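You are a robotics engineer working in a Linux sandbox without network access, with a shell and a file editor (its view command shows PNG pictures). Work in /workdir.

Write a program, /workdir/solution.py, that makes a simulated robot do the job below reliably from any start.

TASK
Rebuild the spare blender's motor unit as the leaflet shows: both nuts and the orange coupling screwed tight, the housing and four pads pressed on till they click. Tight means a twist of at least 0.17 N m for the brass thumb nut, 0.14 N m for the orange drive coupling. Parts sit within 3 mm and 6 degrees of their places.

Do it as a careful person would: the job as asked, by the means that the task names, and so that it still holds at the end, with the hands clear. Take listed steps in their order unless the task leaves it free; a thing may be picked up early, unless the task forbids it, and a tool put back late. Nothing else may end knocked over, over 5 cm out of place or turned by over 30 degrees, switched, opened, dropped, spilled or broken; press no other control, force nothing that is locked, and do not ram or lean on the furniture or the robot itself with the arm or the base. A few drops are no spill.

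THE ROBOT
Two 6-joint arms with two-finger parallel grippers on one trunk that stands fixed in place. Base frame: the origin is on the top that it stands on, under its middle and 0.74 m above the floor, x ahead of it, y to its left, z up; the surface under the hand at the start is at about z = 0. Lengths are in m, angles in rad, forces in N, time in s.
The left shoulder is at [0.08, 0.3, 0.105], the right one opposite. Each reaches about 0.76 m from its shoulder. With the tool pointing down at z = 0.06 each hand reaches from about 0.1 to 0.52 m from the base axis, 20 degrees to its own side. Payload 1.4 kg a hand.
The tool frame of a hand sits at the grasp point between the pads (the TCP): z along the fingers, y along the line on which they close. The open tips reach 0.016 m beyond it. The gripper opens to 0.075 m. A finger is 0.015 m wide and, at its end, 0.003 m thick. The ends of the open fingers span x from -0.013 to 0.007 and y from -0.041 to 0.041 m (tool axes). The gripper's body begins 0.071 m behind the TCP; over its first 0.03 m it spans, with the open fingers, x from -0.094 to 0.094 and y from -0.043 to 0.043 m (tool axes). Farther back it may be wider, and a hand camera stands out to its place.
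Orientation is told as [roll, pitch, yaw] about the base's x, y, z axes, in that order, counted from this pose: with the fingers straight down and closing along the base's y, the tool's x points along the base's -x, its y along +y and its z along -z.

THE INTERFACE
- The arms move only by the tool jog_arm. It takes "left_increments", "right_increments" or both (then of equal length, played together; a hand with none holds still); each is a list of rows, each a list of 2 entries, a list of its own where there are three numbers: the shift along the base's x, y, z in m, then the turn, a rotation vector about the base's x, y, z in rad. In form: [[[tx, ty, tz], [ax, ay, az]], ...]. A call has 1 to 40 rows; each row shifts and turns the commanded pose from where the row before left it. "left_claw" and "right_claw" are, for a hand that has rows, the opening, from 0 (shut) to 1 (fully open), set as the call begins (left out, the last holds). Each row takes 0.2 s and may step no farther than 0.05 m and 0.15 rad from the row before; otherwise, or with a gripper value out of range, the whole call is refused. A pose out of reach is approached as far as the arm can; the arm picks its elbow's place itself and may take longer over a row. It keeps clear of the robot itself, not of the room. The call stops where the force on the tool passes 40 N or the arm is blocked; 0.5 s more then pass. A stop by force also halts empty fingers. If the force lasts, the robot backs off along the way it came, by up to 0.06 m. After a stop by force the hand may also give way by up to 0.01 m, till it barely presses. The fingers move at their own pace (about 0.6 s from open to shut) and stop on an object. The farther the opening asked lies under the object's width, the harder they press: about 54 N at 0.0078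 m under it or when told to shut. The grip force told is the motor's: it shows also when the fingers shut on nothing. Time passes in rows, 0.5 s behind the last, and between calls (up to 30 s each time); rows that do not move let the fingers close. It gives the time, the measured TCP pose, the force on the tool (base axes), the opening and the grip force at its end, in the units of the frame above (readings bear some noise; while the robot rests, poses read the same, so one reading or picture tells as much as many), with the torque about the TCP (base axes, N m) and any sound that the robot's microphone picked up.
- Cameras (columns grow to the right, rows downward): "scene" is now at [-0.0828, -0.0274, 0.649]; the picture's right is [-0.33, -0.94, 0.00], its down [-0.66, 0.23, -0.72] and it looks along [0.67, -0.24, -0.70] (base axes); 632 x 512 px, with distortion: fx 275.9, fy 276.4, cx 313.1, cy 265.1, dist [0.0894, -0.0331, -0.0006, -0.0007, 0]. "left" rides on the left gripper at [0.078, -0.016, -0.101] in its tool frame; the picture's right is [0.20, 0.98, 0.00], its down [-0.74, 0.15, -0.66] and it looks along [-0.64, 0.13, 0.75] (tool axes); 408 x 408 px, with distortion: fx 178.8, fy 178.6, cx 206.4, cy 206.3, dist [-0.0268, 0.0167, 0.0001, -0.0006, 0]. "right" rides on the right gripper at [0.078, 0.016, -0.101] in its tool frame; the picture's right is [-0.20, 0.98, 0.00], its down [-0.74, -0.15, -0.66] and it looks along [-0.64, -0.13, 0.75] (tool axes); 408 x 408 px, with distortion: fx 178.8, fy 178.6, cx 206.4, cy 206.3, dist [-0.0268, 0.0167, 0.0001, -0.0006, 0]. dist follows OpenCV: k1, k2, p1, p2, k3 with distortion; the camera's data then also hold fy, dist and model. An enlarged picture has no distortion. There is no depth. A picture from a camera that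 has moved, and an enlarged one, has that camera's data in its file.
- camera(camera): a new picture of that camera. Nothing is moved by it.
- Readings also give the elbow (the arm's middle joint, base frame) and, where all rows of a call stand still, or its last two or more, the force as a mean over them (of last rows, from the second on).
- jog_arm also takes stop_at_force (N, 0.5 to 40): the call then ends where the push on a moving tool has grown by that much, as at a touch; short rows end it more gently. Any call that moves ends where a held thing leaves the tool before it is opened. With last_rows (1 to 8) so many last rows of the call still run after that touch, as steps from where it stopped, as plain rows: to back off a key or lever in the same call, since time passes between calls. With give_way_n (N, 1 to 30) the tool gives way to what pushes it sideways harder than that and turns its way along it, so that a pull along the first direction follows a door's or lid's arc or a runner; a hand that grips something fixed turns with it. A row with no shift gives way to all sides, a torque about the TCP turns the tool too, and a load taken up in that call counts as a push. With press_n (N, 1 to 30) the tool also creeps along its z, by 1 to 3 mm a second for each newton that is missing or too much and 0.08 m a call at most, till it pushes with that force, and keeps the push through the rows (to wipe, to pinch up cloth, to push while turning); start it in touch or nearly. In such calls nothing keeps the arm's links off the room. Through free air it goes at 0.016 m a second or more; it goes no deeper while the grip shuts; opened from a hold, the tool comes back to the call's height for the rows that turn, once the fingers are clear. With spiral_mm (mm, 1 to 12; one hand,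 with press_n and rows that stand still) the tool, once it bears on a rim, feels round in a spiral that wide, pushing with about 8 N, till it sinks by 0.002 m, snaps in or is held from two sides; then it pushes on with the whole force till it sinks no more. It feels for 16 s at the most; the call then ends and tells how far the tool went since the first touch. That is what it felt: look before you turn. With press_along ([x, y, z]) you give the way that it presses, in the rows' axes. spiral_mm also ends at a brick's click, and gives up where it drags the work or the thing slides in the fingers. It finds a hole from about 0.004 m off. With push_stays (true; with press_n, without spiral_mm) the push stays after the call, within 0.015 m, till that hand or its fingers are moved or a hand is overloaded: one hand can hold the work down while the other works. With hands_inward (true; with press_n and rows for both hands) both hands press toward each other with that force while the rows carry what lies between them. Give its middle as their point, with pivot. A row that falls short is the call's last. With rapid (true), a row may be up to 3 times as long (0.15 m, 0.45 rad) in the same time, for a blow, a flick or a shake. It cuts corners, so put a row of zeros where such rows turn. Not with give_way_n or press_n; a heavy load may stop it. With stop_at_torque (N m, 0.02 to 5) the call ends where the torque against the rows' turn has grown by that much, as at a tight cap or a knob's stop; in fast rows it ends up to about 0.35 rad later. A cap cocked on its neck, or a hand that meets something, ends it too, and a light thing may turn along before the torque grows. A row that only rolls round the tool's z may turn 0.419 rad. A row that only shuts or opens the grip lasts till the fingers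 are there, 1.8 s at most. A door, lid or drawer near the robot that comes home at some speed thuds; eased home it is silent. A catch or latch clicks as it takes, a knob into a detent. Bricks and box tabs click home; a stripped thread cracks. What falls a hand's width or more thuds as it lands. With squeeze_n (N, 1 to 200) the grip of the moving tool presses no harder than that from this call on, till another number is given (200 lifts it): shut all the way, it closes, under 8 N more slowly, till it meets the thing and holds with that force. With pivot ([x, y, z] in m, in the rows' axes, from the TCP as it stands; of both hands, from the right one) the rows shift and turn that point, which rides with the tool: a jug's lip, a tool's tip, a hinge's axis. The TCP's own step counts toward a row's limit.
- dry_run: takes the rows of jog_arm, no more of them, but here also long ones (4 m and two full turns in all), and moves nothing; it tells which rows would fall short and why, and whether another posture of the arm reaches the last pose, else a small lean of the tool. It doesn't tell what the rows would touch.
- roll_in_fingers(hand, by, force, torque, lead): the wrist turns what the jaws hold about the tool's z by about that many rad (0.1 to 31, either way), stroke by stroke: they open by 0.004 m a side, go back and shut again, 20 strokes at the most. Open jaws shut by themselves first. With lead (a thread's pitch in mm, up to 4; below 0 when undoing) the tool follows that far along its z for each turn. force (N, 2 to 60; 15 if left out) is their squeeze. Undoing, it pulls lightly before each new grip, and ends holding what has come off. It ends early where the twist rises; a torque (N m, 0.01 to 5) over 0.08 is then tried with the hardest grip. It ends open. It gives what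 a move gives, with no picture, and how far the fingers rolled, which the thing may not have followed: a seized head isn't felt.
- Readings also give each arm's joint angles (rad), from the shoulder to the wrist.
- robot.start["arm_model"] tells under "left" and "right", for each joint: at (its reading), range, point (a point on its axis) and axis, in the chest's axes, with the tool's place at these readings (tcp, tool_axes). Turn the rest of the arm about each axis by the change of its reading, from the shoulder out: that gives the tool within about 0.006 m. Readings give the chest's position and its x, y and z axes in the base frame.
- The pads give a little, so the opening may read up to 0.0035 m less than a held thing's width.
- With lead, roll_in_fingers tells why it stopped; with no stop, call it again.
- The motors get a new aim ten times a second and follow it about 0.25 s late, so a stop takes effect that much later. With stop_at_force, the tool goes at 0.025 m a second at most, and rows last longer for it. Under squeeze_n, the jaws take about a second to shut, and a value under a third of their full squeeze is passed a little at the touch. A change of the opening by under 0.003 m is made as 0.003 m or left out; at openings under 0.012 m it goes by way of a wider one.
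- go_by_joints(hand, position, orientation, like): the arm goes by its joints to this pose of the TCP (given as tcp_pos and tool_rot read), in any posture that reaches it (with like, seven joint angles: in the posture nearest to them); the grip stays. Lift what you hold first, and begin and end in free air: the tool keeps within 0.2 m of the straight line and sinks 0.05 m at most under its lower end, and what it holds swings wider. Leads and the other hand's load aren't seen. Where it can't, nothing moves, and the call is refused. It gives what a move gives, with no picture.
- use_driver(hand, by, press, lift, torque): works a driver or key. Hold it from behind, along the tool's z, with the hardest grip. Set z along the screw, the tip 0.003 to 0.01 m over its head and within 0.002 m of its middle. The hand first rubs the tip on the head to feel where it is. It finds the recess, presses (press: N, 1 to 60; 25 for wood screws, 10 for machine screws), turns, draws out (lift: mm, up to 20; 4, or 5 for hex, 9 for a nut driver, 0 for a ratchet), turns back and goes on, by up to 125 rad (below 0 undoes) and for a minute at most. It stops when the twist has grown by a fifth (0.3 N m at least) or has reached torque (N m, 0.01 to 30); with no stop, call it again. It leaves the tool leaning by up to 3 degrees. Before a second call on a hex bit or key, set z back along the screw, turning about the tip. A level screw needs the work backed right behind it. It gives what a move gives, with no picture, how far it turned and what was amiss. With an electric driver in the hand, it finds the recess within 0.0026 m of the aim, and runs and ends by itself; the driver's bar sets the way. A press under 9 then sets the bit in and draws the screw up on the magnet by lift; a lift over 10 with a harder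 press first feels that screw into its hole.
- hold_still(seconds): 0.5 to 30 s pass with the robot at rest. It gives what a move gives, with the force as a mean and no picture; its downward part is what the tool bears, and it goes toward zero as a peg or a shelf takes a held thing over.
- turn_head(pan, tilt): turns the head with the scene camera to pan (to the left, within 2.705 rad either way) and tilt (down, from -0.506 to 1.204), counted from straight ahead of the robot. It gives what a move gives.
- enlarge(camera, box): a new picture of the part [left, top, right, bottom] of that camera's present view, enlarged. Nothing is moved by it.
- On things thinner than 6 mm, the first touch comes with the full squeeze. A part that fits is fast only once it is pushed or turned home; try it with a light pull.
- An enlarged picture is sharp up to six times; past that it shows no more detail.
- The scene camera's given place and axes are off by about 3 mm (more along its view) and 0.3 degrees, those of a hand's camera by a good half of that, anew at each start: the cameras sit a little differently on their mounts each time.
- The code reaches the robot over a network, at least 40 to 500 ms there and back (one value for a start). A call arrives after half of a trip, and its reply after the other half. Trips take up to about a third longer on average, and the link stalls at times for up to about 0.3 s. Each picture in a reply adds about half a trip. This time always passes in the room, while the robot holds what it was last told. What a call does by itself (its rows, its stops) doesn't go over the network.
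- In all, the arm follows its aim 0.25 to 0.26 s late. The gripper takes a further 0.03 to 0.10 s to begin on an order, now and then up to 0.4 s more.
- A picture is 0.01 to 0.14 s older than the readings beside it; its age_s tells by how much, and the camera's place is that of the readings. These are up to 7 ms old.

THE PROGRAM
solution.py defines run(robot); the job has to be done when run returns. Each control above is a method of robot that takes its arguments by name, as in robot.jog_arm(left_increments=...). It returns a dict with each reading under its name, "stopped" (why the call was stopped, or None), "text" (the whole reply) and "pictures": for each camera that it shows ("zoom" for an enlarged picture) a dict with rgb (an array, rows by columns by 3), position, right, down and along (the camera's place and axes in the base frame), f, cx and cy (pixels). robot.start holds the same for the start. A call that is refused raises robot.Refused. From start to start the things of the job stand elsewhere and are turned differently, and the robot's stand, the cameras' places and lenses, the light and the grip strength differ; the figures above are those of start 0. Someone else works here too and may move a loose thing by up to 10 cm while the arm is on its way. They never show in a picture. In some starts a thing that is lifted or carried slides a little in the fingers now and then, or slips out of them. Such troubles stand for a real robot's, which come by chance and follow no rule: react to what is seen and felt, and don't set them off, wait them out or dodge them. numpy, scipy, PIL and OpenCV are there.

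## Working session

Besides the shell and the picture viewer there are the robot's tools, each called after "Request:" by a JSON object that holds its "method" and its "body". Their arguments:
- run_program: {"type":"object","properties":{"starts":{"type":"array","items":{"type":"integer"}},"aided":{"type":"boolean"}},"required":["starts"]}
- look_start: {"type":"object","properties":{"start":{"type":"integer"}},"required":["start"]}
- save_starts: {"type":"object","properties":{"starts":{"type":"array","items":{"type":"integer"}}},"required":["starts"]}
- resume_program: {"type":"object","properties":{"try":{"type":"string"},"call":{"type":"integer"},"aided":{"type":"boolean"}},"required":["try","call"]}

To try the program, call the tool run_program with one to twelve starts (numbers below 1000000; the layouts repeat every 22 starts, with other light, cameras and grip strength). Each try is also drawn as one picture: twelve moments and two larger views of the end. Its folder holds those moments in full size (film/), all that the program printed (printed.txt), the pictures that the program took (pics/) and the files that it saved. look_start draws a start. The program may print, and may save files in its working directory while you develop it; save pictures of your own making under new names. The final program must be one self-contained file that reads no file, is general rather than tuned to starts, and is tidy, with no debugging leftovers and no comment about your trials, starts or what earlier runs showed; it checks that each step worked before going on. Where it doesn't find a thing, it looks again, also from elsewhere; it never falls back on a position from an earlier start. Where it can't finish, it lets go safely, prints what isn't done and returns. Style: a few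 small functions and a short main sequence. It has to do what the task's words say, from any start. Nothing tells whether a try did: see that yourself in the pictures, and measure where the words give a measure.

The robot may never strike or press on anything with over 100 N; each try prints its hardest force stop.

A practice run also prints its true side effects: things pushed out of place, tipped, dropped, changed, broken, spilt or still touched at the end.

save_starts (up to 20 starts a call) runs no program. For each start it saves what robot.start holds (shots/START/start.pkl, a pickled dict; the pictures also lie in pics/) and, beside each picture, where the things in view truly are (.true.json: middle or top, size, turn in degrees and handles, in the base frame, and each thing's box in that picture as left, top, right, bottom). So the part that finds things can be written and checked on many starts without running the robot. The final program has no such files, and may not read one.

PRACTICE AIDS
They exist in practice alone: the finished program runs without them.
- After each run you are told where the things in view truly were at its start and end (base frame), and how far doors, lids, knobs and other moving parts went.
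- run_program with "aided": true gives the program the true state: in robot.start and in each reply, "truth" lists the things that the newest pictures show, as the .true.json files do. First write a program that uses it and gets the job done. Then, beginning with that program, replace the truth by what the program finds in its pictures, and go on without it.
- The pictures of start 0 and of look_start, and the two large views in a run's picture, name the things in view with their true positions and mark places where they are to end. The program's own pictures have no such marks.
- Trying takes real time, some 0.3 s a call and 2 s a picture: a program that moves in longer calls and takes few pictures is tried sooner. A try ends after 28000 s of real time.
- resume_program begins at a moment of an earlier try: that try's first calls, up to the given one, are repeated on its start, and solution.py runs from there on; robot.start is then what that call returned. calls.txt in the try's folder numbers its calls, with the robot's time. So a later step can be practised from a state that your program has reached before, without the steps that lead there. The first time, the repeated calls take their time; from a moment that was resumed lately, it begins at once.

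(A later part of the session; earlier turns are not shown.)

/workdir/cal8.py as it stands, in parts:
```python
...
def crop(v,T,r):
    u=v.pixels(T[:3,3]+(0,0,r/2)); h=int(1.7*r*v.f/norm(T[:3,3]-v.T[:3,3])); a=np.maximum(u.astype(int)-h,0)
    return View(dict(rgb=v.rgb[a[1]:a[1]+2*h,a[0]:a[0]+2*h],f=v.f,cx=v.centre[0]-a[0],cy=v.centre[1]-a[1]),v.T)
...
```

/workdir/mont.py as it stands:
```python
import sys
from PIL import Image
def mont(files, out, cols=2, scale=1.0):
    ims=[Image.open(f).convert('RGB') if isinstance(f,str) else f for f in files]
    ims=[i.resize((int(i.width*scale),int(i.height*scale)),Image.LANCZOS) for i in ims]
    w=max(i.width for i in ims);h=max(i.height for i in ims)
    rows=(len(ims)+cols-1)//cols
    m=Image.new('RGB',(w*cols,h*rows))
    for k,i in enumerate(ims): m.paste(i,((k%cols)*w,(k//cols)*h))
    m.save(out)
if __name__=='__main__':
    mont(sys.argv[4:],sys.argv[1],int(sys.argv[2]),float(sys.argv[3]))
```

```bash
cd /workdir && ls runs/031_start120/pics | wc -l; ls runs/031_start120/pics | head -20; ls runs/031_start120/pics | tail -8; python - <<'E'
from PIL import Image
import glob
from mont import mont
fs=sorted(glob.glob('runs/031_start120/film/*.png'))
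print(fs)
ims=[]
for f in [fs[2],fs[8],fs[9],fs[11]]:
    im=Image.open(f).convert('RGB'); w,h=im.size
    ims.append(im.crop((int(w*.58),int(h*.33),int(w*.86),int(h*.60))).resize((700,540),Image.LANCZOS))
mont(ims,'/tmp/peg.png',2,1.0)
E
```

```text
406
000_left.json
000_left.png
000_right.json
000_right.png
000_scene.json
000_scene.png
005_zoom.json
005_zoom.png
008_zoom.json
008_zoom.png
010_scene.json
010_scene.png
011_zoom.json
011_zoom.png
012_zoom.json
012_zoom.png
013_zoom.json
013_zoom.png
014_zoom.json
014_zoom.png
824_zoom.json
824_zoom.png
825_zoom.json
825_zoom.png
828_zoom.json
828_zoom.png
829_zoom.json
829_zoom.png
['runs/031_start120/film/00_0s.png', 'runs/031_start120/film/01_66s.png', 'runs/031_start120/film/02_100s.png', 'runs/031_start120/film/03_164s.png', 'runs/031_start120/film/04_232s.png', 'runs/031_start120/film/05_357s.png', 'runs/031_start120/film/06_495s.png', 'runs/031_start120/film/07_718s.png', 'runs/031_start120/film/08_844s.png', 'runs/031_start120/film/09_1042s.png', 'runs/031_start120/film/10_1217s.png', 'runs/031_start120/film/11_1474s.png']
```

View /tmp/peg.png

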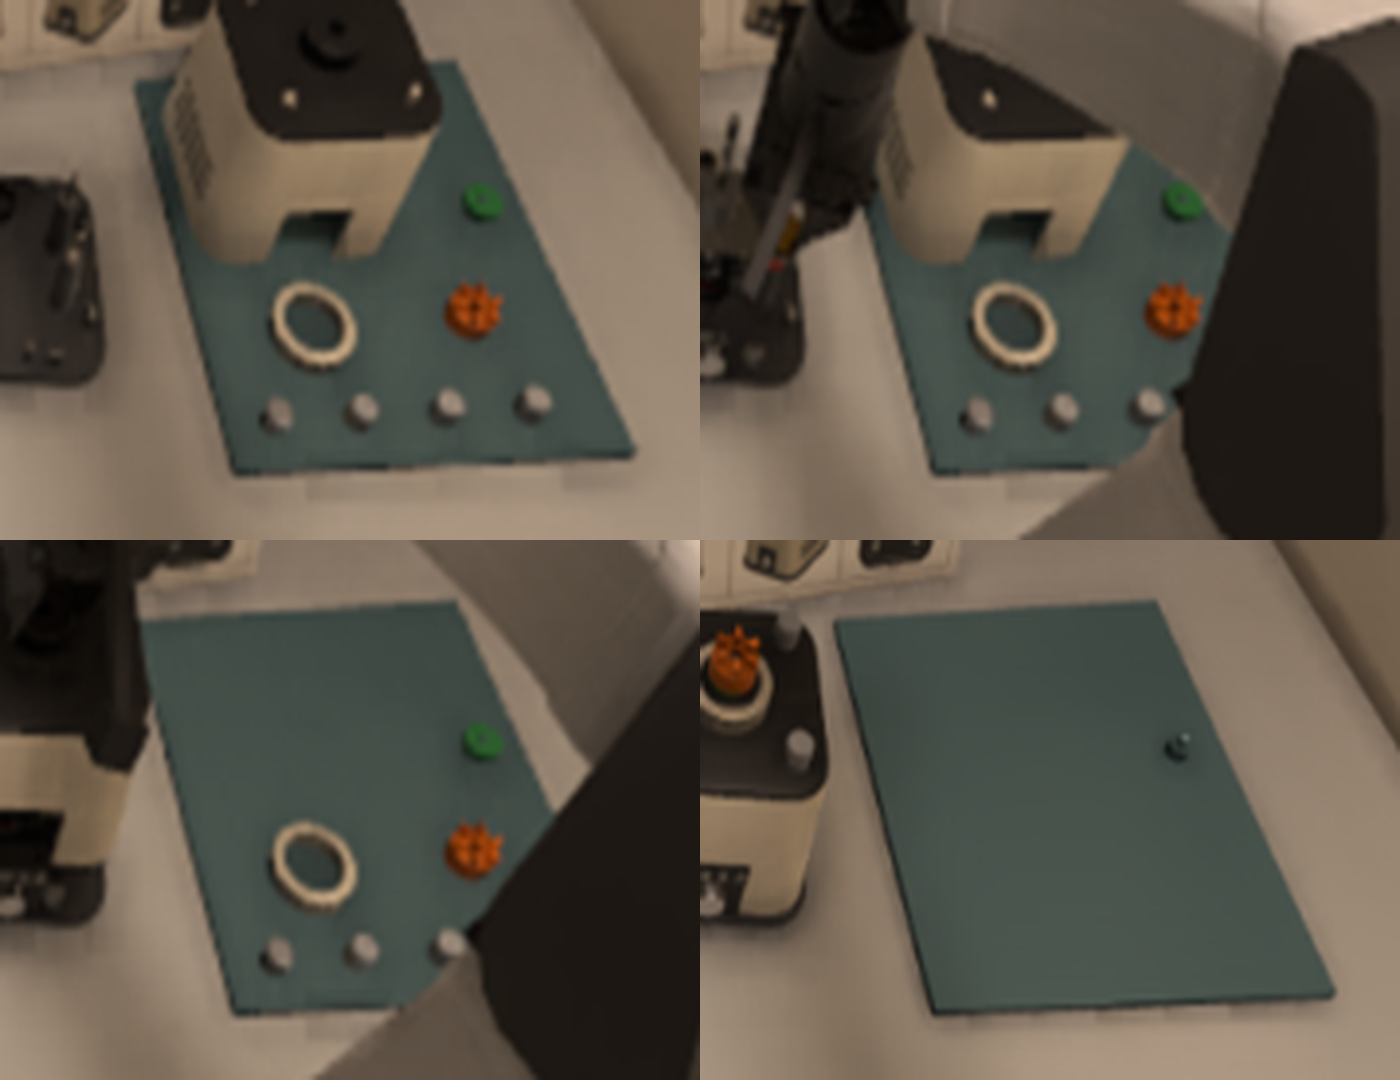

